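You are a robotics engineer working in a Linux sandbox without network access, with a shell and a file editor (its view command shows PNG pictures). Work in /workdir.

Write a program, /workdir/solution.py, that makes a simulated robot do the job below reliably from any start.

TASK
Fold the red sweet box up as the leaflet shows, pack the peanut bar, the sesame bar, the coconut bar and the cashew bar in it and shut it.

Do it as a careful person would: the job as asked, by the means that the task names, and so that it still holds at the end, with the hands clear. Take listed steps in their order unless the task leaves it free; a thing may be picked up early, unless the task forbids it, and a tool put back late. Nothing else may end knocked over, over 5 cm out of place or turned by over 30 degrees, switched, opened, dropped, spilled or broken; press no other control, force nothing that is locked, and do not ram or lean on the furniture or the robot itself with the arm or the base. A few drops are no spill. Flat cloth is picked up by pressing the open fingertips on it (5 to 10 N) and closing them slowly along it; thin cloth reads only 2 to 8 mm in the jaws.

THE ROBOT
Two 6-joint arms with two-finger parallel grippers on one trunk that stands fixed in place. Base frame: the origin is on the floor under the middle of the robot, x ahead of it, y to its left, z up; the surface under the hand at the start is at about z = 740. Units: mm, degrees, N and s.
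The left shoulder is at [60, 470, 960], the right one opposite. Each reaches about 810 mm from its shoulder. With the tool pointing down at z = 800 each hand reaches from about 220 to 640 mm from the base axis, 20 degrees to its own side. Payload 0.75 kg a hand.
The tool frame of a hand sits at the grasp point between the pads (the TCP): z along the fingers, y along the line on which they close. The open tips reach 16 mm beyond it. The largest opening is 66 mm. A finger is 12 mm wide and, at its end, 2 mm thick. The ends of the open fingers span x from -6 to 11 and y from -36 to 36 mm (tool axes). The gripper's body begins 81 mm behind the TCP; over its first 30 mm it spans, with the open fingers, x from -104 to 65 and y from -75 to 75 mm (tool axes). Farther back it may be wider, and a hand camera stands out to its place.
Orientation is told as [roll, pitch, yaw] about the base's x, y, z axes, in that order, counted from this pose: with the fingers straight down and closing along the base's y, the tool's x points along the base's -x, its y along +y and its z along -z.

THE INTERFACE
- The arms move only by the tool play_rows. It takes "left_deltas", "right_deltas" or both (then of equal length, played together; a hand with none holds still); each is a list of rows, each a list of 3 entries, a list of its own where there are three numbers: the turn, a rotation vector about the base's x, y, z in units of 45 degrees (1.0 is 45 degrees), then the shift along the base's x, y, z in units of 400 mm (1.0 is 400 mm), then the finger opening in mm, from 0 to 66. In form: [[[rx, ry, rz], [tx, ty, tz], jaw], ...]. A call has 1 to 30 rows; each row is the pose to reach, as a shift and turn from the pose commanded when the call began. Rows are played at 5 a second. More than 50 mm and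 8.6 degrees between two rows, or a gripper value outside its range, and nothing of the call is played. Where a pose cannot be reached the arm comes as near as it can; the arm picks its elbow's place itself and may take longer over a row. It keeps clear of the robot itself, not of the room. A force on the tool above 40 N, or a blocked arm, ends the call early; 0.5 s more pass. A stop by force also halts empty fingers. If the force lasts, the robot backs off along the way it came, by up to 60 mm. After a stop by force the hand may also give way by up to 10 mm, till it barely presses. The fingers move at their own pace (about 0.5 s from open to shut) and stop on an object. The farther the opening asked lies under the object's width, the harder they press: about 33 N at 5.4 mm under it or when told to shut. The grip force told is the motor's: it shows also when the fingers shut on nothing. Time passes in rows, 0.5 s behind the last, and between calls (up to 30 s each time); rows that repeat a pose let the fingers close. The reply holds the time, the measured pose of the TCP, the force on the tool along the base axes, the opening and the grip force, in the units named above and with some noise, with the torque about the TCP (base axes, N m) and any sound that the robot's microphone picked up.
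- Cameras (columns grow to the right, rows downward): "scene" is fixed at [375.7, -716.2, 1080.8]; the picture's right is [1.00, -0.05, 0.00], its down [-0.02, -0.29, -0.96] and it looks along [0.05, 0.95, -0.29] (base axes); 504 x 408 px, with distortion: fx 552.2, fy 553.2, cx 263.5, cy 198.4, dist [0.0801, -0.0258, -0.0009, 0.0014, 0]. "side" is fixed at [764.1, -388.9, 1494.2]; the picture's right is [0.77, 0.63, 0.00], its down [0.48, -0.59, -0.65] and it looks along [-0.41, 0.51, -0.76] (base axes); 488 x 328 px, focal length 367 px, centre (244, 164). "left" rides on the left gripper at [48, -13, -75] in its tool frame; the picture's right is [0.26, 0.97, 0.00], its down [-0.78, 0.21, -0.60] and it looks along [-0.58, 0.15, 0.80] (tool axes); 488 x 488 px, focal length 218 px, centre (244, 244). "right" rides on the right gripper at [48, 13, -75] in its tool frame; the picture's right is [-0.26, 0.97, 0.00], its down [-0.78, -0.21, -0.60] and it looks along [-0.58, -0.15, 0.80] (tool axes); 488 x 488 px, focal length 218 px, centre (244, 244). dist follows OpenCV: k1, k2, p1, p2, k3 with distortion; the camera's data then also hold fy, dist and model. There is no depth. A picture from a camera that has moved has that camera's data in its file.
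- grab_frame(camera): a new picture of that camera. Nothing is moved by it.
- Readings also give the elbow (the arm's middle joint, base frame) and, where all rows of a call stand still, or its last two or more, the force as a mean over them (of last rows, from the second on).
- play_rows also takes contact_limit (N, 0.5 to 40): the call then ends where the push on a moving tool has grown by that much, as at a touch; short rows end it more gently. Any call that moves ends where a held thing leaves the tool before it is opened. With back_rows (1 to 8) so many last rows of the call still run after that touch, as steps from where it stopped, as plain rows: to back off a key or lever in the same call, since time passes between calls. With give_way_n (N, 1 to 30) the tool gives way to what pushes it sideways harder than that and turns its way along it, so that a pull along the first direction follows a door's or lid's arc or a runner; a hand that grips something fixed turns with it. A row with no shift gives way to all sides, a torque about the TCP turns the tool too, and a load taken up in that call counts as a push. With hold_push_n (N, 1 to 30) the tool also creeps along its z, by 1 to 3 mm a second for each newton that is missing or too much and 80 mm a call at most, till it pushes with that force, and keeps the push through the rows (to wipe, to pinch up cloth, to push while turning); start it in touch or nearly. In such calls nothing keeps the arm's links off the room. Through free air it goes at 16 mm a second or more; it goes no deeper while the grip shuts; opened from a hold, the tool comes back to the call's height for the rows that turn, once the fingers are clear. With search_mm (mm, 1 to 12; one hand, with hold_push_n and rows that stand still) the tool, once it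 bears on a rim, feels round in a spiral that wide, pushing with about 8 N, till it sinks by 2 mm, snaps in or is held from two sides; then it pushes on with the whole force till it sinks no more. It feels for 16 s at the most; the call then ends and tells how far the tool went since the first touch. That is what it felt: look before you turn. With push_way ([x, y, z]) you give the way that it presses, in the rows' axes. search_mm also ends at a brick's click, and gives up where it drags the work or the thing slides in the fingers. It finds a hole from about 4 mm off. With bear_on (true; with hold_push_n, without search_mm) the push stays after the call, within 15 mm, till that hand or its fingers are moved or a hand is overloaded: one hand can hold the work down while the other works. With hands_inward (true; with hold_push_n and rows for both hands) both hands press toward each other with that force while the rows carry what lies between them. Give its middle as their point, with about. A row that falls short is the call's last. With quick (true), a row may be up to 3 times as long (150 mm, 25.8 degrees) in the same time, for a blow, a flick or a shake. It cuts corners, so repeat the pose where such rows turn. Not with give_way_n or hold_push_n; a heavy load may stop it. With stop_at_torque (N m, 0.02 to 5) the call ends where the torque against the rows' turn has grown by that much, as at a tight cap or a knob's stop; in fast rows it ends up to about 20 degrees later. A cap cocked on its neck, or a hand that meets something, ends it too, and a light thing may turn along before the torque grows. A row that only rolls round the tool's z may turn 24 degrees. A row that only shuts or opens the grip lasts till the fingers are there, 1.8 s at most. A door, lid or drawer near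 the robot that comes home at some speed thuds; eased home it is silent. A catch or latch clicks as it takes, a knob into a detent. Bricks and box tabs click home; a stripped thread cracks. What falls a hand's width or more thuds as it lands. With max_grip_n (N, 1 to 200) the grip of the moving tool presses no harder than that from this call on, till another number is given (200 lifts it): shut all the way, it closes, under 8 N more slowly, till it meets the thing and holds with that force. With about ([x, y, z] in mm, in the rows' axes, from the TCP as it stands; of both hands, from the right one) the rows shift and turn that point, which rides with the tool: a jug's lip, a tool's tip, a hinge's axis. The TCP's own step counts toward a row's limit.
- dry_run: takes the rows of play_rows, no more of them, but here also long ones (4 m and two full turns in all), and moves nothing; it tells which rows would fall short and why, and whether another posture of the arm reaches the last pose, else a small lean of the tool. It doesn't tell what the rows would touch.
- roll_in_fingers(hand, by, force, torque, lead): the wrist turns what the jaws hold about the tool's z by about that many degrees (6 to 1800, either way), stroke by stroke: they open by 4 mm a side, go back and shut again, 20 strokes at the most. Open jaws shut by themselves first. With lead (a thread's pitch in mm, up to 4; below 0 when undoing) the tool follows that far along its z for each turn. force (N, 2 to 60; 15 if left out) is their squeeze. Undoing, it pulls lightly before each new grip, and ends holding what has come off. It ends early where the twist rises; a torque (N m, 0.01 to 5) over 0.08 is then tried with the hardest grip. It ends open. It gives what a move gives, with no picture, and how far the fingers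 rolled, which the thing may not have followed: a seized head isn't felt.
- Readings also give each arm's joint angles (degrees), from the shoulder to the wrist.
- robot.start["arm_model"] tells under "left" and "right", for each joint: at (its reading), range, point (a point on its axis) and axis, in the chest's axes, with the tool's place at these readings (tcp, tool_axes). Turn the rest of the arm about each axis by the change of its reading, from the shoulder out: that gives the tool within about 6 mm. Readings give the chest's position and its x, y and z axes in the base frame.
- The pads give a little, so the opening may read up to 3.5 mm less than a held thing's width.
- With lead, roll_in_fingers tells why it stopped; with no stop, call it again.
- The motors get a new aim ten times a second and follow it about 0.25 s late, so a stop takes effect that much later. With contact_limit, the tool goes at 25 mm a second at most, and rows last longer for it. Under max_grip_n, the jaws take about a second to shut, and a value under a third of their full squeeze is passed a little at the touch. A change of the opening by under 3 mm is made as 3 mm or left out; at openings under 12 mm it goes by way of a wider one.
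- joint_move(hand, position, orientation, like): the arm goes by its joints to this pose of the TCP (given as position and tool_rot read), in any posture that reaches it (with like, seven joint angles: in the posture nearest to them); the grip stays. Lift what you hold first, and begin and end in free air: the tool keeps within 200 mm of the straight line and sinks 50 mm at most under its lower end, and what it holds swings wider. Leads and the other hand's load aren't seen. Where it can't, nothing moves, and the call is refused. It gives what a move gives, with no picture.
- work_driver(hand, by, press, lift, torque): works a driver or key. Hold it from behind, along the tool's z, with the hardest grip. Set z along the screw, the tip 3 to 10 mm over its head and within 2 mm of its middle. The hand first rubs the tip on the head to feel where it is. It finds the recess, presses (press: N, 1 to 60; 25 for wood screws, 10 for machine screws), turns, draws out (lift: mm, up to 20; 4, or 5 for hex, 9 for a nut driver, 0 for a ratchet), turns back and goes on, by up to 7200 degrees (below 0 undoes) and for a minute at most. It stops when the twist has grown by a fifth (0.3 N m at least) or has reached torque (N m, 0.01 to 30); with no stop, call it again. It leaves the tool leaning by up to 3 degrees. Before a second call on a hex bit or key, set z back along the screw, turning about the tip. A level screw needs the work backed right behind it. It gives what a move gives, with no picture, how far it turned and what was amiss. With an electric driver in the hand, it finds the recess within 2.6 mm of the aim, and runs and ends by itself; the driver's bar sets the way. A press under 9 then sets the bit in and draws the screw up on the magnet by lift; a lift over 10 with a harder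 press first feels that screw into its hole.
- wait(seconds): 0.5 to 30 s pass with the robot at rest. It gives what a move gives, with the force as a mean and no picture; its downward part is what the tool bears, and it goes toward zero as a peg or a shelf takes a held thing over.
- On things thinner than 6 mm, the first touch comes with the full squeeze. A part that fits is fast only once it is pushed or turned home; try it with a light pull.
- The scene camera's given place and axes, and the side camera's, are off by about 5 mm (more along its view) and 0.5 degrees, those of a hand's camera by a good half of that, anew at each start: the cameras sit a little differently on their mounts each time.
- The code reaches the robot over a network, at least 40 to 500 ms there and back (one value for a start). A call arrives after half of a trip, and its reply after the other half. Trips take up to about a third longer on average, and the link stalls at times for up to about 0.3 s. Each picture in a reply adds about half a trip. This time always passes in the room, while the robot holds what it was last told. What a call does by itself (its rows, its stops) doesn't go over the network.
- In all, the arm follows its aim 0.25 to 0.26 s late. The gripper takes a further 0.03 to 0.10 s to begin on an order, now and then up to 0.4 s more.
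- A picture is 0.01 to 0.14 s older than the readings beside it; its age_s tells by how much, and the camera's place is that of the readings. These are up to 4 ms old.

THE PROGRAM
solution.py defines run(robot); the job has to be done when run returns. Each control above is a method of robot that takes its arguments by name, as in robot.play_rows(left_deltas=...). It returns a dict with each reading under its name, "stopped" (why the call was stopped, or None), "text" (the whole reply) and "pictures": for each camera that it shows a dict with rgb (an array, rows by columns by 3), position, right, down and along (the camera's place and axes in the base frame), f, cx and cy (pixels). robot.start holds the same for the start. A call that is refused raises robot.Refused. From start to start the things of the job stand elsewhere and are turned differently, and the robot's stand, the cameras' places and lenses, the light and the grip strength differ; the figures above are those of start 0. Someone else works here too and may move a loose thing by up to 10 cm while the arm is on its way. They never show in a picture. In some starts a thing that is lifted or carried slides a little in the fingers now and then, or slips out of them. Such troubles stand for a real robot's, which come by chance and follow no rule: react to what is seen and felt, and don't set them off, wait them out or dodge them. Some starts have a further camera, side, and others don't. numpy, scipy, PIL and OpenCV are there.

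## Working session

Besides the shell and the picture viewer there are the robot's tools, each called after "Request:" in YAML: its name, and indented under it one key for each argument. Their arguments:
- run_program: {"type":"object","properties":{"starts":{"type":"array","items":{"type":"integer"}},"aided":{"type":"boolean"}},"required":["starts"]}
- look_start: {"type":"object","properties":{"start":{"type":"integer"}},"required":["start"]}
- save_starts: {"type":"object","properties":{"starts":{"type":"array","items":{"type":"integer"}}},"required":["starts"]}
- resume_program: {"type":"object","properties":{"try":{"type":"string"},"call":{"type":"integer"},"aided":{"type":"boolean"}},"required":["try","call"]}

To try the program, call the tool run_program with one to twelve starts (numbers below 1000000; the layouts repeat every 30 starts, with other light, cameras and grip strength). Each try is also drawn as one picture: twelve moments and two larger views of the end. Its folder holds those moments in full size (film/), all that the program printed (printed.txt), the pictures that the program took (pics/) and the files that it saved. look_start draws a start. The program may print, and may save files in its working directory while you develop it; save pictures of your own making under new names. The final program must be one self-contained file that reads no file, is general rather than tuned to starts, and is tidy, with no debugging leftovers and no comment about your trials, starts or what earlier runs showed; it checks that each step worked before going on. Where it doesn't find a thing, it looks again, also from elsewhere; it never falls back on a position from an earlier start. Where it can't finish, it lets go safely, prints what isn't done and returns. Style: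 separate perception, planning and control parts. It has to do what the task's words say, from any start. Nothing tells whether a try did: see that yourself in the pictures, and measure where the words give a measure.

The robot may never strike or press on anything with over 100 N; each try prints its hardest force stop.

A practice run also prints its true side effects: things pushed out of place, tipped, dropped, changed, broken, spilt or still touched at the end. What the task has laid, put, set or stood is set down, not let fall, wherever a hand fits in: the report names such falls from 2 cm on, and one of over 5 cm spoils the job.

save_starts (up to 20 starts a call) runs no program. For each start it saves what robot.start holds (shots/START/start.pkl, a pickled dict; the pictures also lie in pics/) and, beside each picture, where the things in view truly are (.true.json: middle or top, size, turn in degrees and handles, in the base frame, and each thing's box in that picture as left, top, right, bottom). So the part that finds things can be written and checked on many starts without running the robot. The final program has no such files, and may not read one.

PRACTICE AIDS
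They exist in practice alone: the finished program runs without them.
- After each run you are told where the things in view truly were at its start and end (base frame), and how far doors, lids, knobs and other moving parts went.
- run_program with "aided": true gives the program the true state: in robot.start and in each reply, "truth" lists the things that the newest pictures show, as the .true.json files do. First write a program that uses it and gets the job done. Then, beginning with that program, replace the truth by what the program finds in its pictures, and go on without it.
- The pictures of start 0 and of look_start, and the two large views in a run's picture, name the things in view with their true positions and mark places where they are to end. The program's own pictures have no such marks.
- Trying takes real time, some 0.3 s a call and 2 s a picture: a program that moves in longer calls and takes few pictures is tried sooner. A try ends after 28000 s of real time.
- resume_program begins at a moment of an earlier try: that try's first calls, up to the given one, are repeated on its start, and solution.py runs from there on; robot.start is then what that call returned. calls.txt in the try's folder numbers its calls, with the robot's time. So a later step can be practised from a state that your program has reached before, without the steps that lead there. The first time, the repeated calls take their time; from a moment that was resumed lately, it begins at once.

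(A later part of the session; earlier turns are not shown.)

```bash
cd /workdir; grep -v "follow\|survey {" runs/062_start35/out.txt | sed 's/front:.* box(/box(/' | cut -c1-200 | tail -90
```

```text
    816 drive1  r[ 28 -15  69] e[ 1 -1 -1] p[-2  0 -2] f[ 3  0 -5] g54 box(342,-11,-83)
    817 dwell  r[ 27 -15  70] e[0 0 0] p[-2  0 -2] f[ 1  1 -4] g54 box(342,-11,-83)
822 look m277  box(343,-8,-83)/(342,-7,-83) pean!10mm,-5deg,tilt90 coco!6mm,3deg,tilt180 cash!11mm,-2deg,tilt90 pean? sesa? cash?
    828 drive4  l[-44   1  91] e[1 2 1] p[-1  0  0] f[ 0 -2  4] g0 r[ 23 -16  70] e[-3 -2  3] p[-3  0 -5] f[ 3 -4  0] g54 box(342,-6,-83)
    832 drive4  l[-43   3  79] e[ 0  4 -1] p[0 0 2] f[-7 -4  3] g0 r[ 22 -16  70] e[-3 -2  5] p[ -3   0 -15] f[ 3  2 12] g55 box(342,-6,-83)
  !call 833 stopped in row 4 (left hand): the force on the tool passed its limit at 42 N (the readings []
PRINT Trouble in shut_lid: stopped in row 4 (left hand): the force on the tool passed its limit at 42 N (the readings are from after the stop); the commanded pose is now the measured one
842 look m369  box(344,-1,-84)/(342,-2,-84) pean!9mm,-1deg,tilt90 coco!6mm,7deg,tilt180 cash!15mm,0deg,tilt90 cash?
851 look+ m576  box(343,-1,-84)/(342,-2,-84) pean!3mm,-6deg,tilt90 coco!3mm,13deg,tilt180 cash!11mm,-26deg,tilt90
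851 >> shut_lid 0
    861 drive1  r[ 27 -17  68] e[ 0 -3 -2] p[-2  0 -2] f[ 3 -1 -4] g54 box(342,-2,-84)
    862 dwell  r[ 27 -16  69] e[-1 -2 -1] p[-2  0 -2] f[ 2  0 -4] g54 box(342,-2,-84)
867 look m241  box(344,-0,-84)/(342,-0,-84) pean!4mm,-6deg,tilt90 coco!8mm,-7deg,tilt180 cash!10mm,-27deg,tilt90 pean? sesa? cash?
    873 drive4  l[-43   3  80] e[0 3 0] p[ 2  0 -1] f[-7 -1  4] g0 r[ 23 -14  69] e[-1  1  4] p[-3  0 -7] f[3 0 1] g54 box(344,2,-84)
    877 drive4  l[-45   0  66] e[ 0  0 -1] p[1 0 0] f[-2 -1  2] g0 r[ 20 -12  68] e[-2  2  8] p[ -5   0 -17] f[16 -7 30] g53 box(345,4,-84)
  !call 878 stopped in row 3 (left hand): the force on the tool passed its limit at 50 N (the readings []
PRINT Trouble in shut_lid: stopped in row 3 (left hand): the force on the tool passed its limit at 50 N (the readings are from after the stop); the commanded pose is now the measured one
887 look m385  box(346,10,-85)/(346,10,-85) pean!7mm,-7deg,tilt90 coco!5mm,7deg,tilt180 cash!7mm,-25deg,tilt90 cash?
896 look+ m575  box(347,10,-85)/(346,10,-85) pean!2mm,-6deg,tilt90 coco!5mm,14deg,tilt180 cash!11mm,-27deg,tilt90
896 >> shut_lid 0
    905 drive1  r[ 27 -18  68] e[ 0 -3 -2] p[-2  0 -2] f[ 1  0 -4] g54 box(346,10,-85)
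    906 dwell  r[ 26 -16  69] e[-1 -2 -1] p[-2  0 -2] f[ 2  0 -4] g54 box(346,10,-85)
911 look m244  box(346,11,-85)/(346,12,-85) pean!2mm,-6deg,tilt90 coco!5mm,-1deg,tilt180 cash!10mm,-27deg,tilt90 pean? sesa? cash?
    917 drive4  l[-43   4  80] e[1 4 0] p[1 0 1] f[-4 -2  3] g0 r[ 23 -15  69] e[-1 -1  4] p[-4  0 -9] f[ 6 -4  6] g54 box(346,12,-85)
    921 drive4  l[-46   2  67] e[-1  3 -1] p[ 4  0 -1] f[-1  1  4] g0 r[ 20 -14  69] e[-2  1  8] p[ -5   0 -17] f[17 -9 32] g53 box(347,14,-86)
  !call 922 stopped in row 2 (left hand): the force on the tool passed its limit at 40 N (the readings []
PRINT Trouble in shut_lid: stopped in row 2 (left hand): the force on the tool passed its limit at 40 N (the readings are from after the stop); the commanded pose is now the measured one
931 look m376  box(349,21,-87)/(348,21,-87) pean!7mm,-7deg,tilt90 coco!4mm,8deg,tilt180 cash!8mm,-25deg,tilt90 cash?
940 look+ m577  box(348,21,-87)/(348,21,-87) pean!3mm,-5deg,tilt90 coco!5mm,17deg,tilt180 cash!11mm,-27deg,tilt90
940 >> carry [340. -10. -83.]
955 look m457  box(341,-3,-80)/(340,-2,-80) pean!1mm,-8deg,tilt90 coco!3mm,4deg,tilt180 cash!25mm,-35deg,tilt90 cash?
955 >> shut_lid 0
    966 drive3  r[ 25 -15  71] e[-2  0  1] p[1 0 0] f[-1  2 -5] g54 box(340,-2,-80)
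    967 dwell  r[ 26 -14  72] e[-2  1  2] p[1 0 0] f[ 0  1 -4] g54 box(340,-2,-80)
972 look m244  box(341,-1,-80)/(339,-0,-79) pean!2mm,-8deg,tilt90 coco!3mm,-1deg,tilt180 cash!25mm,-36deg,tilt90 pean? cash?
    979 drive4  l[-44   0  78] e[-1 -1 -1] p[2 0 0] f[-3 -1  2] g0 r[ 25 -11  69] e[1 3 4] p[-4  0 -9] f[ 5 -1  4] g54 box(340,-0,-79)
    983 drive4  l[-44   0  67] e[ 1 -1  0] p[1 0 0] f[-2 -1  3] g0 r[ 22 -11  69] e[0 4 8] p[ -6   0 -16] f[ 9  0 18] g52 box(340,2,-80)
  !call 984 stopped in row 3 (left hand): the force on the tool passed its limit at 42 N (the readings []
PRINT Trouble in shut_lid: stopped in row 3 (left hand): the force on the tool passed its limit at 42 N (the readings are from after the stop); the commanded pose is now the measured one
993 look m339  box(341,8,-81)/(340,9,-81) pean!8mm,-8deg,tilt90 coco!3mm,7deg,tilt180 cash!21mm,-34deg,tilt90 cash?
1002 look+ m585  box(340,8,-81)/(340,9,-81) pean!3mm,-7deg,tilt90 coco!3mm,13deg,tilt180 cash!10mm,-24deg,tilt90
1002 >> shut_lid 0
    1012 drive2  r[ 26 -17  69] e[-2 -3 -1] p[ 0  0 -1] f[ 0  0 -6] g54 box(340,9,-81)
    1013 dwell  r[ 25 -16  70] e[-2 -1  0] p[ 0  0 -1] f[ 0  1 -4] g54 box(340,9,-81)
1018 look m250  box(340,10,-80)/(339,11,-80) pean!5mm,-8deg,tilt90 coco!4mm,-4deg,tilt180 cash!11mm,-25deg,tilt90 pean? sesa? cash?
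    1026 drive4  l[-43   1  79] e[0 2 0] p[1 0 0] f[-7 -2  5] g0 r[ 23 -12  69] e[-1  3  4] p[-2  0 -8] f[ 4 -3  5] g55 box(341,12,-80)
    1030 drive4  l[-46   0  66] e[-1  0 -1] p[0 0 1] f[-3  0  0] g0 r[ 21 -11  69] e[-1  3  9] p[ -4   0 -17] f[ 15 -11  30] g53 box(341,13,-80)
  !call 1031 stopped in row 2 (left hand): the force on the tool passed its limit at 47 N (the readings []
PRINT Trouble in shut_lid: stopped in row 2 (left hand): the force on the tool passed its limit at 47 N (the readings are from after the stop); the commanded pose is now the measured one
1040 look m365  box(343,18,-81)/(341,19,-81) pean!8mm,-9deg,tilt90 coco!4mm,7deg,tilt180 cash!12mm,-24deg,tilt90 cash?
1049 look+ m625  box(343,18,-81)/(341,19,-81) pean!3mm,-7deg,tilt90 coco!3mm,13deg,tilt180 cash!11mm,-24deg,tilt90
1049 >> carry [340. -10. -83.]
1064 look m415  box(339,-5,-81)/(338,-3,-80) pean!2mm,-9deg,tilt90 coco!4mm,6deg,tilt180 cash!27mm,-25deg,tilt90 cash?
1064 >> shut_lid 0
    1073 drive1  r[ 26 -18  69] e[-1 -4 -1] p[-1  0 -2] f[ 2 -1 -5] g54 box(337,-3,-80)
    1074 dwell  r[ 26 -17  70] e[-1 -3  1] p[-1  0 -2] f[ 2 -1 -3] g54 box(337,-3,-80)
1079 look m254  box(338,-3,-80)/(337,-2,-80) pean!5mm,-9deg,tilt90 coco!4mm,0deg,tilt180 cash!25mm,-26deg,tilt90 pean? sesa? cash?
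    1086 drive4  l[-43   2  79] e[1 2 0] p[0 0 0] f[-6 -5  5] g0 r[ 23 -14  69] e[-1  0  4] p[ -4   0 -10] f[ 8 -5  8] g54 box(337,-1,-80)
    1090 drive4  l[-48   1  65] e[-2  2 -2] p[ 3  0 -1] f[-6  0  3] g0 r[ 21 -13  69] e[-1  1  8] p[ -4   0 -17] f[13 -7 18] g54 box(338,2,-80)
  !call 1091 stopped in row 3 (left hand): the force on the tool passed its limit at 40 N (the readings []
PRINT Trouble in shut_lid: stopped in row 3 (left hand): the force on the tool passed its limit at 40 N (the readings are from after the stop); the commanded pose is now the measured one
1100 look m342  box(339,7,-81)/(338,8,-81) pean!8mm,-5deg,tilt90 coco!4mm,5deg,tilt180 cash!18mm,-25deg,tilt90 cash?
1109 look+ m579  box(339,6,-81)/(338,8,-81) pean!4mm,-6deg,tilt90 coco!3mm,11deg,tilt180 cash!12mm,-23deg,tilt90
1109 >> shut_lid 0
    1122 drive3  r[ 25 -15  70] e[-2  0  1] p[0 0 0] f[-1  2 -4] g54 box(338,8,-81)
    1123 dwell  r[ 25 -13  72] e[-2  1  2] p[0 0 0] f[ 0  1 -4] g54 box(338,8,-81)
1128 look m245  box(340,7,-81)/(338,8,-80) pean!4mm,-7deg,tilt90 coco!5mm,-2deg,tilt180 cash!12mm,-23deg,tilt90 pean? sesa? cash?
    1135 drive4  l[-43   0  79] e[1 0 0] p[0 0 0] f[-2 -1  2] g0 r[ 24 -11  69] e[0 3 4] p[-3  0 -8] f[ 6 -2  6] g54 box(339,9,-80)
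    1139 drive4  l[-46   2  67] e[-1  2  0] p[ 2  0 -1] f[-3  1  3] g0 r[ 22 -10  69] e[0 4 8] p[ -6   0 -16] f[ 18 -10  31] g54 box(339,10,-81)
  !call 1140 stopped in row 2 (left hand): the force on the tool passed its limit at 46 N (the readings []
PRINT Trouble in shut_lid: stopped in row 2 (left hand): the force on the tool passed its limit at 46 N (the readings are from after the stop); the commanded pose is now the measured one
1149 look m365  box(340,15,-81)/(339,16,-81) pean!10mm,-6deg,tilt90 coco!4mm,7deg,tilt180 cash!13mm,-22deg,tilt90 pean? cash?
1158 look+ m579  box(341,15,-82)/(339,16,-81) pean!2mm,-6deg,tilt90 coco!3mm,13deg,tilt180 cash!10mm,-24deg,tilt90
1158 >> carry [340. -10. -83.]
1174 look m460  box(339,-5,-80)/(338,-3,-80) pean!2mm,-7deg,tilt90 coco!4mm,6deg,tilt180 cash!21mm,-25deg,tilt90 cash?
1174 >> shut_lid 0
    1184 drive1  r[ 26 -19  69] e[-1 -4 -1] p[-1  0 -2] f[ 2  0 -4] g54 box(338,-3,-80)
    1185 dwell  r[ 26 -17  70] e[-2 -3  0] p[-1  0 -2] f[ 1  0 -4] g54 box(338,-3,-80)
1190 look m269  box(338,-2,-80)/(337,-1,-79) pean!5mm,-8deg,tilt90 coco!6mm,-4deg,tilt180 cash!20mm,-26deg,tilt90 pean? sesa? cash?
    1195 drive1  l[-45   0 114] e[1 1 1] p[0 0 0] f[11  6 -3] g0 r[ 26 -17  70] e[-1 -3  0] p[-1  0 -2] f[ 5 -9  5] g54 box(337,-0,-79)
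    1196 drive1  l[-48   0 103] e[0 1 0] p[0 0 0] f[1 0 4] g0 r[ 26 -17  69] e[-1 -2  0] p[ 0  0 -1] f[ 0  1 -5] g54 box(337,-0,-79)
    1199 drive3  l[-45   1  91] e[1 1 0] p[ 2  0 -3] f[-1  0  5] g0 r[ 25 -16  69] e[-1 -2  1] p[-2  0 -2] f[ 2  0 -3] g54 box(337,-0,-79)
    1203 drive4  l[-44   2  77] e[-1  3 -2] p[-1  0  2] f[-3 -1 -1] g0 r[ 23 -14  69] e[-1  0  4] p[ -4   0 -10] f[ 6 -2  6] g54 box(338,1,-79)
    1207 drive4  l[-47   1  65] e[-2  1 -2] p[ 6  0 -2] f[-6  0  4] g0 r[ 21 -13  69] e[-1  1  9] p[ -5   0 -17] f[12 -7 20] g52 box(338,2,-79)
  !call 1208 stopped in row 4 (left hand): the force on the tool passed its limit at 43 N (the readings []
PRINT Trouble in shut_lid: stopped in row 4 (left hand): the force on the tool passed its limit at 43 N (the readings are from after the stop); the commanded pose is now the measured one
1217 look m341  box(339,6,-80)/(338,7,-80) pean!5mm,-5deg,tilt90 coco!4mm,6deg,tilt180 cash!15mm,-25deg,tilt90 cash?
1226 look+ m644  box(339,5,-80)/(338,7,-80) pean!3mm,-6deg,tilt90 coco!3mm,13deg,tilt180 cash!11mm,-22deg,tilt90
TROUBLE these creases do not stay folded: back, lid
END n=1226 t=2340 cpu=182
```

View /workdir/runs/062_start35/film.png

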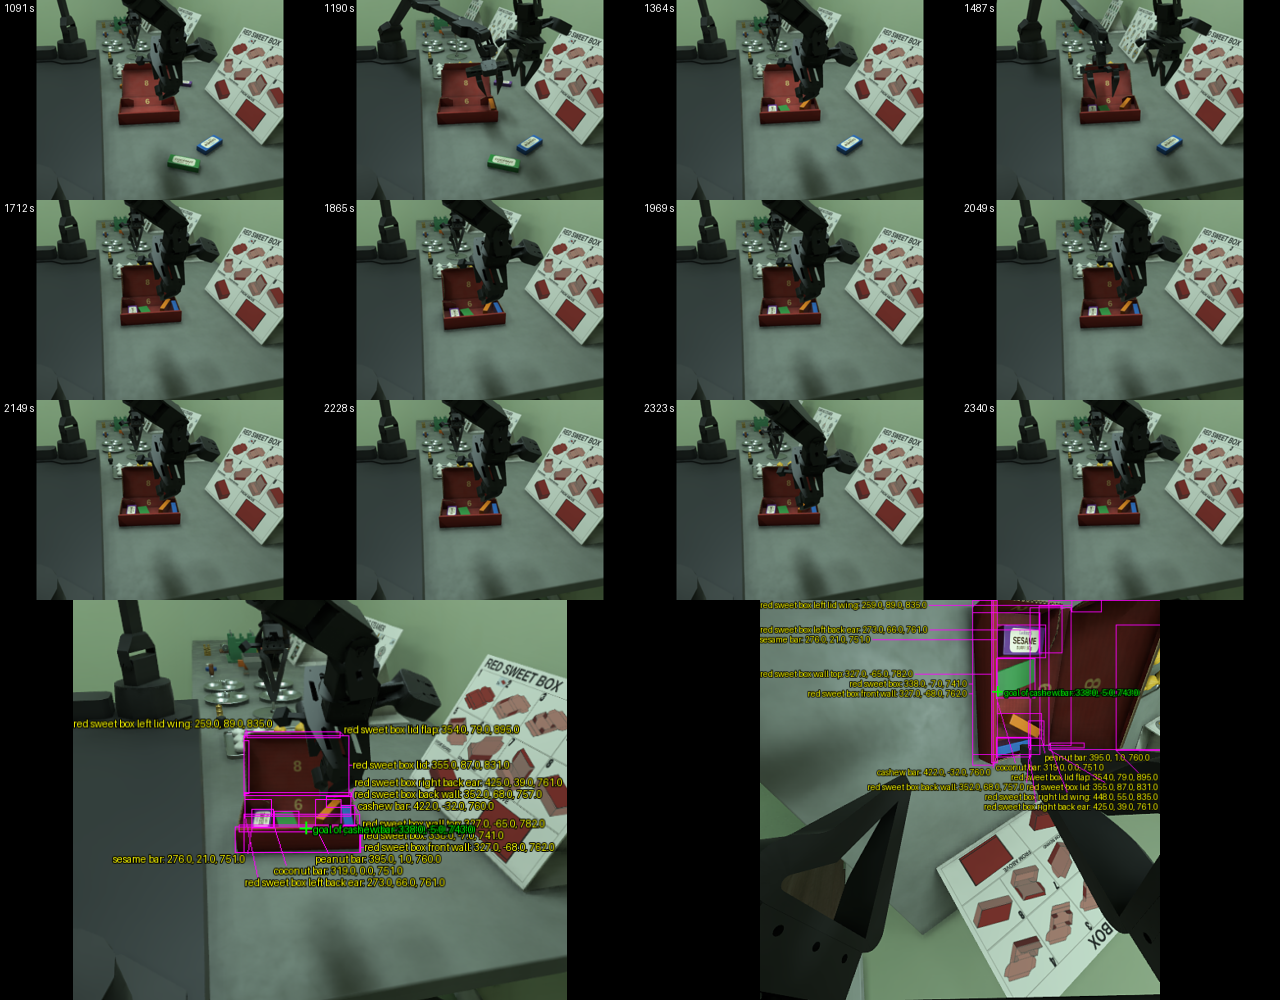

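```bash
cd /workdir && grep -v "follow\|survey {\|drive\|dwell" runs/062_start35/out.txt | sed 's/front:.* box(/box(/' | cut -c1-190 | head -90
```

```text
resumed at 1090.7 with runs/058_start35/535.ck 1090.7
mirrored True
=== 17 pack n=535 t=1091 cpu=0
535 >> move_bar peanut bar
  DROP at [435.3   1.8 807. ] box [ 6.1 96.7 67. ] [0. 0. 0.]
PRINT Trouble in move_bar: the peanut bar slipped from the fingers
550 look m408  box(338,-5,-83)/(337,-5,-82) pean!17mm,20deg,tilt90 pean?
   fallen pean [428  -4 762] y97 p18 r175 / [420  -4 760] y100 t90
559 >> move_bar peanut bar
   563 hover right open 53.434757123118665 pean [428   1 762] y97 p18 r175 / [420  -4 760] y100 t90
PRINT Trouble in move_bar: the fingers missed the peanut bar
573 look m388  box(334,-8,-82)/(334,-7,-82) pean!8mm,-4deg,tilt92
   fallen pean [426  -4 764] y97 p10 r97 / [425  -4 760] y98 t92
582 >> move_bar peanut bar
   587 hover right open 38.998068414380924 pean [426   0 764] y95 p10 r97 / [425  -4 760] y98 t92
  DROP at [396.1  49.5 817.6] box [-47.9  69.   77.6] [0. 0. 0.]
PRINT Trouble in move_bar: the peanut bar slipped from the fingers
599 look m459  box(303,45,-82)/(301,45,-82) pean!12mm,-5deg,tilt90 pean?
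   fallen pean [392  45 769] y97 p16 r-129 / [385  45 760] y100 t90
608 >> carry [340. -10. -83.]
622 look m512  box(343,-10,-83)/(343,-10,-83) pean!6mm,-7deg,tilt90
622 >> move_bar peanut bar
   625 hover right open 52.49354115123046 pean [402 -14 769] y122 p16 r-129 / [399 -19 760] y125 t90
PRINT Trouble in move_bar: the fingers missed the peanut bar
637 look m434  box(343,-10,-83)/(343,-10,-83) pean!5mm,-4deg,tilt90
   fallen pean [404 -17 758] y123 p0 r-90 / [403 -16 760] y125 t90
646 >> move_bar sesame bar
666 look m450  box(343,-10,-83)/(342,-11,-83) pean!3mm,-2deg,tilt90
666 >> move_bar coconut bar
  DROP at [362.2  -9.7 812. ] box [ 1.6 19.  72. ] [ 20.5  -2.7 -24.5]
PRINT Trouble in move_bar: the coconut bar slipped from the fingers
680 look m449  box(343,-11,-83)/(342,-11,-83) pean!4mm,-1deg,tilt90 coco!37mm,-54deg,tilt180 coco?
   fallen coco [325   0 768] y90 p-28 r-173 / [325  -4 751] y84 t180
689 >> move_bar coconut bar
   692 hover right open 53.72323870956752 coco [322  -1 768] y90 p-28 r-173 / [325  -4 751] y84 t180
PRINT Trouble in move_bar: the fingers missed the coconut bar
702 look m450  box(343,-11,-83)/(342,-11,-83) pean!3mm,-1deg,tilt90 coco!3mm,5deg,tilt180
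   fallen coco [324   0 769] y92 p-28 r-169 / [325  -4 751] y84 t180
711 >> move_bar coconut bar
   714 hover right open 54.561334602104004 coco [322   0 769] y89 p-28 r-169 / [325  -4 751] y84 t180
PRINT Trouble in move_bar: the fingers missed the coconut bar
725 look m465  box(343,-11,-83)/(342,-11,-83) pean!2mm,-1deg,tilt90 coco!4mm,6deg,tilt180
   fallen coco [325   0 768] y91 p-30 r-175 / [325  -4 751] y84 t180
734 >> move_bar coconut bar
   737 hover right open 53.334374329989146 coco [322  -5 768] y84 p-30 r-175 / [325  -4 751] y84 t180
PRINT Trouble in move_bar: the fingers missed the coconut bar
747 look m473  box(343,-11,-83)/(342,-11,-83) pean!2mm,0deg,tilt90 coco!2mm,2deg,tilt180
   fallen coco [322  -1 770] y92 p-28 r166 / [325  -4 751] y84 t180
756 >> move_bar cashew bar
  DROP at [388.3 -10.  822. ] box [ 4.7 44.8 82. ] [  7.2 -58.2  12.5]
PRINT Trouble in move_bar: the cashew bar slipped from the fingers
772 look m459  box(343,-11,-83)/(342,-11,-83) pean!3mm,0deg,tilt90 coco!6mm,15deg,tilt180 cash!32mm,48deg,tilt47 cash?
   fallen cash [422  -2 773] y101 p26 r39 / [420  -1 775] y102 t47
781 >> move_bar cashew bar
   784 hover right open 44.10507590733466 cash [421   0 773] y101 p26 r39 / [420  -1 775] y102 t47
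PRINT Trouble in move_bar: the fingers do not get down beside the cashew bar
796 look m413  box(343,-10,-83)/(342,-11,-83) pean!4mm,-4deg,tilt108 coco!4mm,4deg,tilt180 cash!2mm,-2deg,tilt34
   fallen cash [421   4 769] y96 p20 r32 / [421   6 770] y97 t34
=== 18 shut_lid  n=805 t=1623 cpu=116
805 >> shut_lid 0
822 look m277  box(343,-8,-83)/(342,-7,-83) pean!10mm,-5deg,tilt90 coco!6mm,3deg,tilt180 cash!11mm,-2deg,tilt90 pean? sesa? cash?
  !call 833 stopped in row 4 (left hand): the force on the tool passed its limit at 42 N (the readings []
PRINT Trouble in shut_lid: stopped in row 4 (left hand): the force on the tool passed its limit at 42 N (the readings are from after the stop); the commanded pose is now the measured one
842 look m369  box(344,-1,-84)/(342,-2,-84) pean!9mm,-1deg,tilt90 coco!6mm,7deg,tilt180 cash!15mm,0deg,tilt90 cash?
851 look+ m576  box(343,-1,-84)/(342,-2,-84) pean!3mm,-6deg,tilt90 coco!3mm,13deg,tilt180 cash!11mm,-26deg,tilt90
851 >> shut_lid 0
867 look m241  box(344,-0,-84)/(342,-0,-84) pean!4mm,-6deg,tilt90 coco!8mm,-7deg,tilt180 cash!10mm,-27deg,tilt90 pean? sesa? cash?
  !call 878 stopped in row 3 (left hand): the force on the tool passed its limit at 50 N (the readings []
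PRINT Trouble in shut_lid: stopped in row 3 (left hand): the force on the tool passed its limit at 50 N (the readings are from after the stop); the commanded pose is now the measured one
887 look m385  box(346,10,-85)/(346,10,-85) pean!7mm,-7deg,tilt90 coco!5mm,7deg,tilt180 cash!7mm,-25deg,tilt90 cash?
896 look+ m575  box(347,10,-85)/(346,10,-85) pean!2mm,-6deg,tilt90 coco!5mm,14deg,tilt180 cash!11mm,-27deg,tilt90
896 >> shut_lid 0
911 look m244  box(346,11,-85)/(346,12,-85) pean!2mm,-6deg,tilt90 coco!5mm,-1deg,tilt180 cash!10mm,-27deg,tilt90 pean? sesa? cash?
  !call 922 stopped in row 2 (left hand): the force on the tool passed its limit at 40 N (the readings []
PRINT Trouble in shut_lid: stopped in row 2 (left hand): the force on the tool passed its limit at 40 N (the readings are from after the stop); the commanded pose is now the measured one
931 look m376  box(349,21,-87)/(348,21,-87) pean!7mm,-7deg,tilt90 coco!4mm,8deg,tilt180 cash!8mm,-25deg,tilt90 cash?
940 look+ m577  box(348,21,-87)/(348,21,-87) pean!3mm,-5deg,tilt90 coco!5mm,17deg,tilt180 cash!11mm,-27deg,tilt90
940 >> carry [340. -10. -83.]
955 look m457  box(341,-3,-80)/(340,-2,-80) pean!1mm,-8deg,tilt90 coco!3mm,4deg,tilt180 cash!25mm,-35deg,tilt90 cash?
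955 >> shut_lid 0
972 look m244  box(341,-1,-80)/(339,-0,-79) pean!2mm,-8deg,tilt90 coco!3mm,-1deg,tilt180 cash!25mm,-36deg,tilt90 pean? cash?
  !call 984 stopped in row 3 (left hand): the force on the tool passed its limit at 42 N (the readings []
PRINT Trouble in shut_lid: stopped in row 3 (left hand): the force on the tool passed its limit at 42 N (the readings are from after the stop); the commanded pose is now the measured one
993 look m339  box(341,8,-81)/(340,9,-81) pean!8mm,-8deg,tilt90 coco!3mm,7deg,tilt180 cash!21mm,-34deg,tilt90 cash?
1002 look+ m585  box(340,8,-81)/(340,9,-81) pean!3mm,-7deg,tilt90 coco!3mm,13deg,tilt180 cash!10mm,-24deg,tilt90
1002 >> shut_lid 0
1018 look m250  box(340,10,-80)/(339,11,-80) pean!5mm,-8deg,tilt90 coco!4mm,-4deg,tilt180 cash!11mm,-25deg,tilt90 pean? sesa? cash?
  !call 1031 stopped in row 2 (left hand): the force on the tool passed its limit at 47 N (the readings []
PRINT Trouble in shut_lid: stopped in row 2 (left hand): the force on the tool passed its limit at 47 N (the readings are from after the stop); the commanded pose is now the measured one
1040 look m365  box(343,18,-81)/(341,19,-81) pean!8mm,-9deg,tilt90 coco!4mm,7deg,tilt180 cash!12mm,-24deg,tilt90 cash?
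```

```bash
cd /workdir && grep -n "^def \|^class \|^    def " src/20_perception.py; sed -n '/^def tint/,$p' src/20_perception.py; cat dev/t9.py
```

```text
3:class View:
6:    def __init__(self, name, picture):
27:    def silhouette(self, parts):
36:    def cover(self, parts):
41:    def project(self, points):
52:    def rays(self, pixels):
58:    def shows(self, points, pixels, border=3):
62:    def read(self, image, points):
67:    def colours(self):
75:    def slope(self, points, normals):
81:def sample(image, pixels):
85:def across(view, points, tangents, inward):
95:def steepest_fall(profiles, allowed, steps, least):
106:def search_lines(pixels, normals, reach):
111:def in_sight(box, view, points):
118:def rim_axes(box):
125:def outline_edges(box, view, reach):
150:def cut_rims(box, view):
164:def rim_edges(box, view, reach):
177:def finger_edges(view, p, R, reach):
196:def find_blank(views):
219:def agreement(box, views, rims=False):
230:def search_place(box, views):
243:def displaced(box, views):
249:def search_angles(box, views, names):
256:    def worth(state):
267:def flap_tucked(box, view):
269:    def shades(u, w):
280:def bar_pattern():
287:def bar_skin(step=3.5):
302:def tint(view, name, fallen=False):
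315:def climb(worth, start, steps):
322:def skin_matches(bar, views, tints):
333:def find_bar(views, name, near=None, least=0.4):
338:    def matches(bar):
343:    def refine(first):
352:    def candidate(floor, cell=3.0):
373:def resting_bar(x, y, height, yaw, pitch, roll):
379:def find_fallen_bar(views, name, near):
387:    def fit(cell):
413:def on_table(views, points, middle):
426:def bare_table(views, points, middle):
437:class World:
444:    def __init__(self, chains):
453:    def box(self):
456:    def slot(self, name):
460:    def expect(self, name, value, spread):
467:    def spread(self, name):
470:    def tool(self, hand, q):
477:    def joints(self, hand, p, R, near):
484:    def parts(self, hand, q, gap):
490:    def place(self, view, jitter=np.zeros(6)):
507:    def assume(self, box, names=(), shift=5.0):
514:    def calibrate(self, blanks, scene, views):
526:    def align(self, hand, views):
542:    def update(self, views, names):
568:    def absorb(self, views, reaches=(8, 5, 3, 3), fingers=False, jitter=1.0):
593:    def _match(self, box, view, reach, fingers):
604:    def _tool_of(self, view):
609:    def _linearise(self, box, view, D, edges, tips, size, own):
def tint(view, name, fallen=False):
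    """1 where the picture has the colour of this bar, -1 where it has not, 0 where it is too dark to tell.

    The red of the box says little against a fallen bar, which may lie half hidden by a wall.
    """
    (hue, saturation, brightness), (wanted, leeway) = view.colours(), HUES[name]
    chroma = saturation * brightness / (brightness + 0.2)
    coloured = np.clip((chroma - 0.08) / 0.14, 0, 1) * (np.abs(wrap(hue - wanted)) < leeway)
    doubtful = (view.clear == 0) & ((coloured < 0.5) | (saturation < 0.55))
    image = cv2.GaussianBlur(np.where(doubtful, 0, 2 * coloured - 1), (0, 0), 0.8)
    return np.maximum(image, 0.75 * view.red - 1) if fallen else image


def climb(worth, start, steps):
    """Numbers near start at which worth is greatest, searched for in about these steps."""
    simplex = np.vstack([np.zeros(len(steps)), np.diag(steps)]) + start
    return minimize(lambda x: -worth(x), start, method="Nelder-Mead",
                    options={"initial_simplex": simplex, "xatol": 0.2, "fatol": 0.002}).x


def skin_matches(bar, views, tints):
    """For each view: how well the faces of this bar agree with it (up to 1), and about how many pixels they cover."""
    points, normals, rows = bar.outline(SKIN), SKIN_NORMALS @ bar.axes.T, []
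    for view, image in zip(views, tints):
        sight = view.eye - points
        area = np.maximum(0, (sight * normals).sum(1)) / np.linalg.norm(sight, axis=1) ** 3 * view.focal[0] ** 2
        covered = area @ np.abs(SKIN_WEIGHTS) + 1e-9
        rows.append((view.read(image, points) * area @ SKIN_WEIGHTS / covered, covered))
    return np.transpose(rows)


def find_bar(views, name, near=None, least=0.4):
    """The bar of this name as these views show it, or None.  near is where and how it should lie, which is tried first."""
    fallen = bool(near and near.fallen)
    tints = [tint(view, name, fallen) for view in views]

    def matches(bar):
        if fallen:
            return skin_matches(bar, views, tints)[0]
        return vec(*[view.read(image, bar.outline(BAR_TOP)) @ BAR_WEIGHTS for view, image in zip(views, tints)])

    def refine(first):
        sharp = vec(*[min(2, view.focal[0] / np.linalg.norm(view.eye - first.p)) ** 2 for view in views])

        def moved(by):
            return Bar(*first.p + vec(*by[:2], 0), first.yaw + by[2], first.pitch, first.roll, fallen)

        bar = moved(climb(lambda by: matches(moved(by)) @ sharp / sharp.max(), np.zeros(3), (4, 4, 6)))
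        return matches(bar).max(), bar

    def candidate(floor, cell=3.0):
        table = lattice(np.arange(150, 720, cell), np.arange(-650, 650, cell), floor + BAR[2])
        votes = np.float32(sum(np.maximum(view.read(image, table), 0) for view, image in zip(views, tints)))
        best = (-np.inf,)
        for yaw in range(0, 180, 12):
            pattern = np.zeros((33, 33), np.float32)
            column, row = np.int32(np.round((BAR_TOP @ turn((0, 0, yaw)).T)[:, :2] / cell) + 16).T
            np.add.at(pattern, (row, column), BAR_WEIGHTS)
            score = cv2.filter2D(votes, -1, pattern, borderType=cv2.BORDER_CONSTANT)
            k = np.unravel_index(score.argmax(), score.shape)
            best = max(best, (score[k], *table[k][:2], floor, yaw))
        return Bar(*best[1:])

    found = [refine(near)] if near else []
    for floor in () if fallen else (TABLE, TABLE + CARD + BAR[2]):
        if not found or max(match for match, _ in found) < 0.65:
            found.append(refine(candidate(floor)))
    match, bar = max(found, key=lambda pair: pair[0] + 0.1 * (pair is found[0]))
    return bar.facing((near or bar).yaw) if match > least else None


def resting_bar(x, y, height, yaw, pitch, roll):
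    """A fallen bar whose lowest corner is so high over the table."""
    low = Bar(x, y, 0, yaw, pitch, roll).outline()[:, 2].min()
    return Bar(x, y, TABLE + abs(height) - low, yaw, pitch, wrap(roll), fallen=True)


def find_fallen_bar(views, name, near):
    """The bar of this name in whatever way it has come to lie within some 200 mm of near, or None."""
    tints = [tint(view, name, fallen=True) for view in views]
    table = lattice(*(middle + np.arange(-200, 201, 4) for middle in near.p[:2]), TABLE + BAR[2])
    colour = [cv2.GaussianBlur(np.maximum(view.read(image, table), 0), (0, 0), 6) for view, image in zip(views, tints)]
    votes = sum(share * ((view.eye - table)[..., 2] / np.linalg.norm(view.eye - table, axis=2)) ** 2
                for view, share in zip(views, colour))

    def fit(cell):
        """The best fit at a cell of the table, with any face up, by the views that show the bar's colour there."""
        weights = vec(*[(share[cell] > 0.04) * min(1, 1.5 * np.linalg.norm(view.eye - table[cell]) / view.focal[0]) ** 2
                        for view, share in zip(views, colour)])

        def worth(numbers):
            return skin_matches(resting_bar(*numbers), views, tints).prod(0) @ weights - abs(numbers[2])

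        starts = [max(([*table[cell][:2], 0, yaw, pitch, roll] for yaw in range(0, 180, 15) for pitch in (0, 35, -35)),
                      key=worth) for roll in (0, 90, 180, 270)]
        fits = [climb(worth, start, (8, 8, 6, 10, 15, 15)) for start in starts]
        x, y, height, yaw, pitch, roll = climb(worth, max(fits, key=worth), (4, 4, 4, 5, 8, 8))
        if max(abs(height), abs(pitch), 0.7 * abs(wrap(roll, 90))) < 8:
            height, pitch, roll = CARD / 2, 0, roll - wrap(roll, 90)
        bar = resting_bar(x, y, height, yaw, pitch, roll)
        return np.linalg.norm(np.sort(np.r_[0, 0, skin_matches(bar, views, tints)[0]])[-3:]), bar

    found = []
    while len(found) < 3 and not any(match > 0.8 for match, _ in found):
        cell = np.unravel_index(votes.argmax(), votes.shape)
        votes[np.linalg.norm(table - table[cell], axis=2) < 70] = 0
        found.append(fit(cell))
    match, bar = max(found, key=lambda pair: pair[0])
    return bar if match > 0.55 else None


def on_table(views, points, middle):
    """Which points of this lattice lie within the straight lines that bound the table around y = middle."""
    square, x, y = np.ones((5, 5), np.uint8), points[0, :, 0], points[:, 0, 1]
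    weights = [view.read(cv2.dilate(view.clear, square), points) for view in views]
    steps = [view.read(cv2.morphologyEx(np.log(view.light + 8), cv2.MORPH_GRADIENT, square), points) for view in views]
    edges = (weights * np.minimum(steps, 0.3)).sum(0) / (sum(weights) + 0.3)
    lines = cv2.morphologyEx(edges, cv2.MORPH_TOPHAT, np.ones((9, 9), np.uint8))
    ends = y[(np.percentile(lines[:, (x > 280) & (x < 560)], 30, axis=1) > 0.045) & (np.abs(y - middle) > 200)]
    between = (y > max(ends[ends < middle], default=-np.inf)) & (y < min(ends[ends > middle], default=np.inf))
    front = max(x[(np.percentile(lines[between], 45, axis=0) > 0.06) & (x < 280)], default=0)
    return between[:, None] & (x > front)


def bare_table(views, points, middle):
    """Which points of this lattice some view shows as bare table: grey, evenly lit and free of edges."""
    bare = np.zeros(points.shape[:-1], bool)
    for view in views:
        _, saturation, brightness = view.colours()
        rough = cv2.morphologyEx(brightness, cv2.MORPH_GRADIENT, np.ones((5, 5), np.uint8))
        grey = (saturation < 0.14) & (brightness > 0.55) & (brightness < 1.8) & (rough < 0.18 * brightness)
        bare |= view.read(np.float32(grey), points) > 0.9
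    return bare & on_table(views, points, middle)


class World:
    """One Gaussian estimate of the arms' reading errors, the cameras' mounts and the box."""

    ARM_SPREAD = [1.2, 0.8, 0.8, 2.8, 1.8, 3.0] + [2.5] * 3 + [0.3] * 3 + [3.0] * 3 + [0.3] * 3
    PART = {"left": slice(0, 18), "right": slice(18, 36), "scene": slice(36, 42), "side": slice(42, 48),
            "box": slice(48, 53 + len(PANELS))}

    def __init__(self, chains):
        self.chains = chains
        fixed = [6.0] * 3 + [0.5] * 3
        spread = self.ARM_SPREAD * 2 + fixed * 2 + [20, 20, 0.1, 0.05, 0.05, 5] + [0.3] * (len(PANELS) - 1)
        self.x = np.zeros(len(spread))
        self.x[self.PART["box"].start + 2] = TABLE
        self.cov = np.diag(np.square(spread))

    @property
    def box(self):
        return Box(self.x[self.PART["box"]])

    def slot(self, name):
        pose = {"x": 0, "y": 1, "z": 2, "roll": 3, "pitch": 4, "yaw": 5}
        return self.PART["box"].start + (pose[name] if name in pose else 5 + INDEX[name])

    def expect(self, name, value, spread):
        """Forget what was known of one number of the box and take this guess for it."""
        i = self.slot(name)
        self.cov[i, :] = self.cov[:, i] = 0
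        self.cov[i, i] = spread ** 2
        self.x[i] = value

    def spread(self, name):
        return np.sqrt(self.cov[self.slot(name), self.slot(name)])

    def tool(self, hand, q):
        """True pose of the TCP at these joint readings."""
        x, shoulder = self.x[self.PART[hand]], self.chains[hand].points[1]
        p, R = self.chains[hand].pose(q + x[:6])
        stand = turn(x[9:12])
        return stand @ (p - shoulder) + shoulder + x[6:9], stand @ R

    def joints(self, hand, p, R, near):
        """Joint readings at which the TCP truly has this pose, and by how much they miss it."""
        x, shoulder = self.x[self.PART[hand]], self.chains[hand].points[1]
        stand = turn(x[9:12]).T
        q, miss = self.chains[hand].solve(stand @ (p - x[6:9] - shoulder) + shoulder, stand @ R, near + x[:6])
        return q - x[:6], miss

    def parts(self, hand, q, gap):
        """Clouds of points that span the fingers, the blocks of the hand, the forearm and the upper arm."""
        (p, R), joints = self.tool(hand, q), self.chains[hand].frames(q + self.x[self.PART[hand]][:6])[2]
        return [part @ R.T + p for part in hand_parts(gap)] + [
            np.vstack([joints[a] + 45 * BALL, joints[b] + 45 * BALL]) for a, b in ((4, 3), (3, 2), (2, 1))]

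    def place(self, view, jitter=np.zeros(6)):
        """Put the view's camera at its best estimate; returns how that depends on the unknowns."""
        part, D = self.PART[view.name], np.zeros((6, len(self.x)))
        x = self.x[part]
        if view.name in HANDS:
            p, R = self.tool(view.name, view.q)
            offset, axes = camera_mount(view.name)
            view.eye, view.R = p + R @ (offset + x[12:15]), R @ turn(x[15:18]) @ axes
            chain, zero = self.chains[view.name], np.zeros((3, 3))
            D[:, part] = np.hstack([chain.jacobian(view.q + x[:6], view.eye), np.block(
                [[np.eye(3), -skew(view.eye - chain.points[1]) * DEG, R, zero], [zero, np.eye(3), zero, R]])])
        else:
            view.eye, view.R = view.told_eye + x[:3], turn(x[3:]) @ view.told_R
            D[:, part] = np.eye(6)
        view.eye, view.R = view.eye + jitter[:3], turn(jitter[3:]) @ view.R
        return D

    def assume(self, box, names=(), shift=5.0):
        """Take the place of this box, and its angles at these creases, as rough guesses."""
        for name in names:
            self.expect(name, box[name], 7)
        for name, value, spread in zip(("x", "y", "yaw"), box.state[[0, 1, 5]], (shift, shift, 0.4 * shift)):
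            self.expect(name, value, spread)

    def calibrate(self, blanks, scene, views):
        """Learn all errors from views of the flat blank, starting from the one of these blanks that fits best."""
        before, results = (self.x, self.cov), []
        for blank in blanks:
            self.x, self.cov = map(np.copy, before)
            self.assume(blank, shift=15)
            self.absorb([scene], (10, 6, 3))
            for hand in HANDS:
                self.align(hand, views)
            results.append((self.absorb(views, (24, 16, 10, 6, 3, 3), fingers=True), self.x, self.cov))
        _, self.x, self.cov = max(results, key=lambda result: result[0])

    def align(self, hand, views):
        """Search coarsely for the errors of a wrist's three readings that lay the box on the red in its views."""
        wrist, box = self.x[self.PART[hand]][3:6], self.box
        views = [view for view in views if view.name == hand]

        def worth(errors):
            wrist[:] = errors
            for view in views:
                self.place(view)
            return agreement(box, views) - 10 * errors @ errors

        steps, best = np.mgrid[-1:2, -1:2, -1:2].reshape(3, -1).T, np.zeros(3)
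        for step in (5, 3, 3, 2, 1):
            best = max(best + step * steps, key=worth)
        worth(best)

    def update(self, views, names):
        """Find the box anew in these views, with any angles at these creases; returns the number of good matches.

        Several first guesses are refined, among them folds that have sprung back, and the best fit is kept.
        """
        for name in list(PANELS)[1:]:
            self.cov[self.slot(name), self.slot(name)] += float(abs(self.box[name]) > 5)
        boxes = [self.box, search_angles(self.box, views, names)]
        shifted = search_place(boxes[1], views)
        if shifted.off(boxes[1]) > 12:
            boxes += [search_angles(search_place(boxes[0], views), views, names), shifted]
        if len(names) > 1 and min(self.box[name] for name in names) > 80:
            sprung = self.box.folded({name: 0.6 * self.box[name] for name in names})
            boxes += [sprung, search_angles(sprung, views, names[-1:])]
        before, results = (self.x, self.cov), []
        for k, box in enumerate(boxes):
            if all(box.off(other) > 3 for other in boxes[:k]):
                self.x, self.cov = map(np.copy, before)
                self.assume(box, names)
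                matches = self.absorb(views, (14, 8, 5, 3, 3))
                results.append((matches + agreement(self.box, views) / 100 - 6 * k, matches, self.x, self.cov))
        _, matches, self.x, self.cov = max(results, key=lambda result: result[0])
        for view in views:
            self.place(view)
        return matches

    def absorb(self, views, reaches=(8, 5, 3, 3), fingers=False, jitter=1.0):
        """Refine all unknowns by these views; returns the number of good edge matches."""
        n, prior = len(self.x), np.r_[self.x, np.zeros(6 * len(views))]
        stiffness = np.diag(np.r_[np.zeros(n), np.tile(1 / np.square(jitter * vec(.4, .4, .4, .1, .1, .1)), len(views))])
        stiffness[:n, :n] = np.linalg.inv(self.cov)
        state = prior.copy()
        for reach in reaches:
            noise, matches = max(0.7, reach / 5), [None] * len(views)
            for _ in range(4):
                box, normal, pull, good = self.box, stiffness.copy(), stiffness @ (prior - state), 0
                for k, view in enumerate(views):
                    own = slice(n + 6 * k, n + 6 * k + 6)
                    D = self.place(view, state[own])
                    if matches[k] is None:
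                        matches[k] = self._match(box, view, reach, fingers)
                    J, miss, weight = self._linearise(box, view, D, *matches[k], len(state), own)
                    weight = weight / (1 + (miss / noise) ** 2) / (3 * noise ** 2)
                    normal += J.T @ (J * weight[:, None])
                    pull += J.T @ (weight * miss)
                    good += int((np.abs(miss) < 1).sum())
                state += np.linalg.solve(normal, pull)
                self.x = state[:n].copy()
        self.cov = np.linalg.inv(normal)[:n, :n]
        return good

    def _match(self, box, view, reach, fingers):
        panel, points, normals, pixels, weight = map(
            np.concatenate, zip(outline_edges(box, view, reach), rim_edges(box, view, min(reach, 6))))
        flat = np.einsum("ni,nij->nj", points - box.origins[panel], box.axes[panel])
        own = None
        if fingers and view.name in HANDS and view.gap > 60:
            p, R = self._tool_of(view)
            tips, tip_normals, tip_pixels = finger_edges(view, p, R, reach)
            own = (tips - p) @ R, tip_normals, tip_pixels
        return (panel, flat, normals, pixels, weight), own

    def _tool_of(self, view):
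        x, (offset, axes) = self.x[self.PART[view.name]], camera_mount(view.name)
        R = view.R @ (turn(x[15:18]) @ axes).T
        return view.eye - R @ (offset + x[12:15]), R

    def _linearise(self, box, view, D, edges, tips, size, own):
        panel, flat, normals, pixels, weight = edges
        points = np.einsum("nij,nj->ni", box.axes[panel], flat) + box.origins[panel]
        G, J, first = view.slope(points, normals), np.zeros((len(panel), size)), self.PART["box"].start
        J[:, own] = -np.c_[G, np.cross(points - view.eye, G) * DEG]
        J[:, :len(self.x)] = J[:, own] @ D
        J[:, first:first + 6] = np.c_[G, np.cross(points - box.p, G) * DEG]
        swing = (np.cross(box.hinges, points[:, None] - box.pivots) * G[:, None]).sum(2) * DEG
        J[:, first + 6:len(self.x)] = (swing * CARRIED_BY[panel])[:, 1:]
        miss = ((pixels - view.project(points)) * normals).sum(1)
        if tips is not None:
            p, R = self._tool_of(view)
            points, mount = tips[0] @ R.T + p, self.PART[view.name].start + 12
            G, K = view.slope(points, tips[1]), np.zeros((len(points), size))
            K[:, mount:mount + 6] = -np.c_[G @ R, np.cross(points - view.eye, G) @ R * DEG]
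            J, weight = np.vstack([J, K]), np.r_[weight, np.ones(len(K))]
            miss = np.r_[miss, ((tips[2] - view.project(points)) * tips[1]).sum(1)]
        return J, miss, weight


"""python3 dev/t9.py run : the finder of fallen bars on stored surveys and hovers"""
exec(open('/workdir/dev/util.py').read())
import re
np.set_printoptions(precision=0)
d=glob.glob(f'/workdir/runs/{sys.argv[1]}*')[0]; V=load_views(d); L=open(d+'/out.txt').read().split('\n'); rng=np.random.default_rng(0); done=set()
def show(tag,rs,name,near):
    vs=[revive(r)[1] for r in rs]; T={}
    for r in rs: T.update(r['T'][2])
    if name not in T: return
    t=T[name]; key=(tag[0],name,round(t[0]/5),round(t[1]/5),t[4])
    if key in done: return
    done.add(key); t0=time.time(); b=(find_bar if tag[0]=='h' else find_fallen_bar)(vs,name,near(t))
    m=b and skin_matches(b,vs,[tint(v,name,True) for v in vs])[0]
    print(tag,name[:4],f't{t[4]} z{t[2]-740:.0f}',b and (b.p+BAR_MIDDLE-t[:3],round(wrap(b.yaw-t[3],180)),f'p{b.pitch:.0f} r{b.roll:.0f}',np.int32(m*100)),f'{time.time()-t0:.1f}s')
for l in L:
    if m:=re.match(r'(\d+) survey',l):
        n=int(m[1]); rs=[r for r in V if r['n']<=n]; k=max(i for i,r in enumerate(rs) if r['name']=='scene'); rs=rs[k-4:]
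        for name in [x for x in HUES if x[:4] in ' '.join(sys.argv)]: show(f'survey {n}',rs,name,lambda t:Bar(*t[:2]+rng.normal(size=2)*40,TABLE,t[3]+40,fallen=True))
    if m:=re.match(r'(\d+) >> move_bar (.*)',l):
        rs=[r for r in V if r['n']>int(m[1])][:2]; name=m[2]; b=[r for r in V if r['n']<=int(m[1])][-1:]; b=b and b[0]['bars'].get(name)
        if b: o=Bar(0,0,0,0); o.__dict__.update(b[2]); o=Bar(*o.p,o.yaw,o.pitch,o.roll,True); show(f'hover {m[1]}',rs,name,lambda t:o)
```

```bash
cd /workdir && sed -n '/^def bar_pattern/,/^def tint/p' src/20_perception.py; cat dev/see.py; python3 dev/see.py 062 scene,left,right 681,682,683,684,685,686,687,688,689 0.7
```

```text
def bar_pattern():
    """Points over a bar's top, with weights that favour colour round the label and none on it."""
    points = lattice(np.arange(-40, 40.1, 2), np.arange(-16, 16.1, 2), BAR[2]).reshape(-1, 3)
    label = np.linalg.norm(np.maximum(np.abs(points[:, :2]) - (LABEL / 2 - 6), 0), axis=1) < 6.5
    return points, np.where(label, -0.5 / label.sum(), 0.5 / (~label).sum())


def bar_skin(step=3.5):
    """Points over all faces of a bar, their normals, and weights that favour colour everywhere but on the label."""
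    ticks = [(np.arange(n) + 0.5 - n / 2) * size / n for size, n in zip(BAR, np.round(BAR / step))]
    faces = [(np.stack(np.meshgrid(*([n * size / 2] if n else along for n, size, along in zip(normal, BAR, ticks))), -1)
              .reshape(-1, 3), normal) for normal in np.vstack([np.eye(3), -np.eye(3)])]
    points = np.vstack([face for face, _ in faces])
    normals = np.vstack([np.tile(normal, (len(face), 1)) for face, normal in faces])
    label = (normals[:, 2] > 0) & (np.abs(points[:, :2]) < LABEL / 2).all(1)
    return points + BAR_MIDDLE, normals, np.where(label, -0.5, 1.0)


BAR_TOP, BAR_WEIGHTS = bar_pattern()
SKIN, SKIN_NORMALS, SKIN_WEIGHTS = bar_skin()


def tint(view, name, fallen=False):
"""python3 dev/see.py run camera n1,n2.. [scale] [x0,y0,x1,y1] [draw]: montage of the views taken at/after these call numbers"""
exec(open('/workdir/dev/util.py').read())
d=last_run() if sys.argv[1]=='last' else (glob.glob(f'/workdir/runs/{sys.argv[1]}')+glob.glob(f'/workdir/runs/{sys.argv[1]}_*'))[0]
V=load_views(d); ims=[]; labs=[]; scale=float(sys.argv[4]) if len(sys.argv)>4 else 1
for cam in sys.argv[2].split(','):
    for n in sys.argv[3].split(','):
        r=min((r for r in V if r['name']==cam),key=lambda r:abs(r['n']-int(n))); W,v=revive(r)
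        im=draw(W.box,v,scale) if 'draw' in sys.argv else cv2.resize((255*(v.rgb/255.)**0.75).astype(np.uint8),None,fx=scale,fy=scale,interpolation=cv2.INTER_CUBIC)
        if len(sys.argv)>5 and ',' in sys.argv[5]:
            x0,y0,x1,y1=[int(float(a)*scale) for a in sys.argv[5].split(',')]; im=im[y0:y1,x0:x1]
        ims.append(np.ascontiguousarray(im)); labs.append(f"{cam} {r['n']}")
mont(ims,'/workdir/tmp/see.png',min(len(ims),max(1,1500//ims[0].shape[1])),labels=labs)
```

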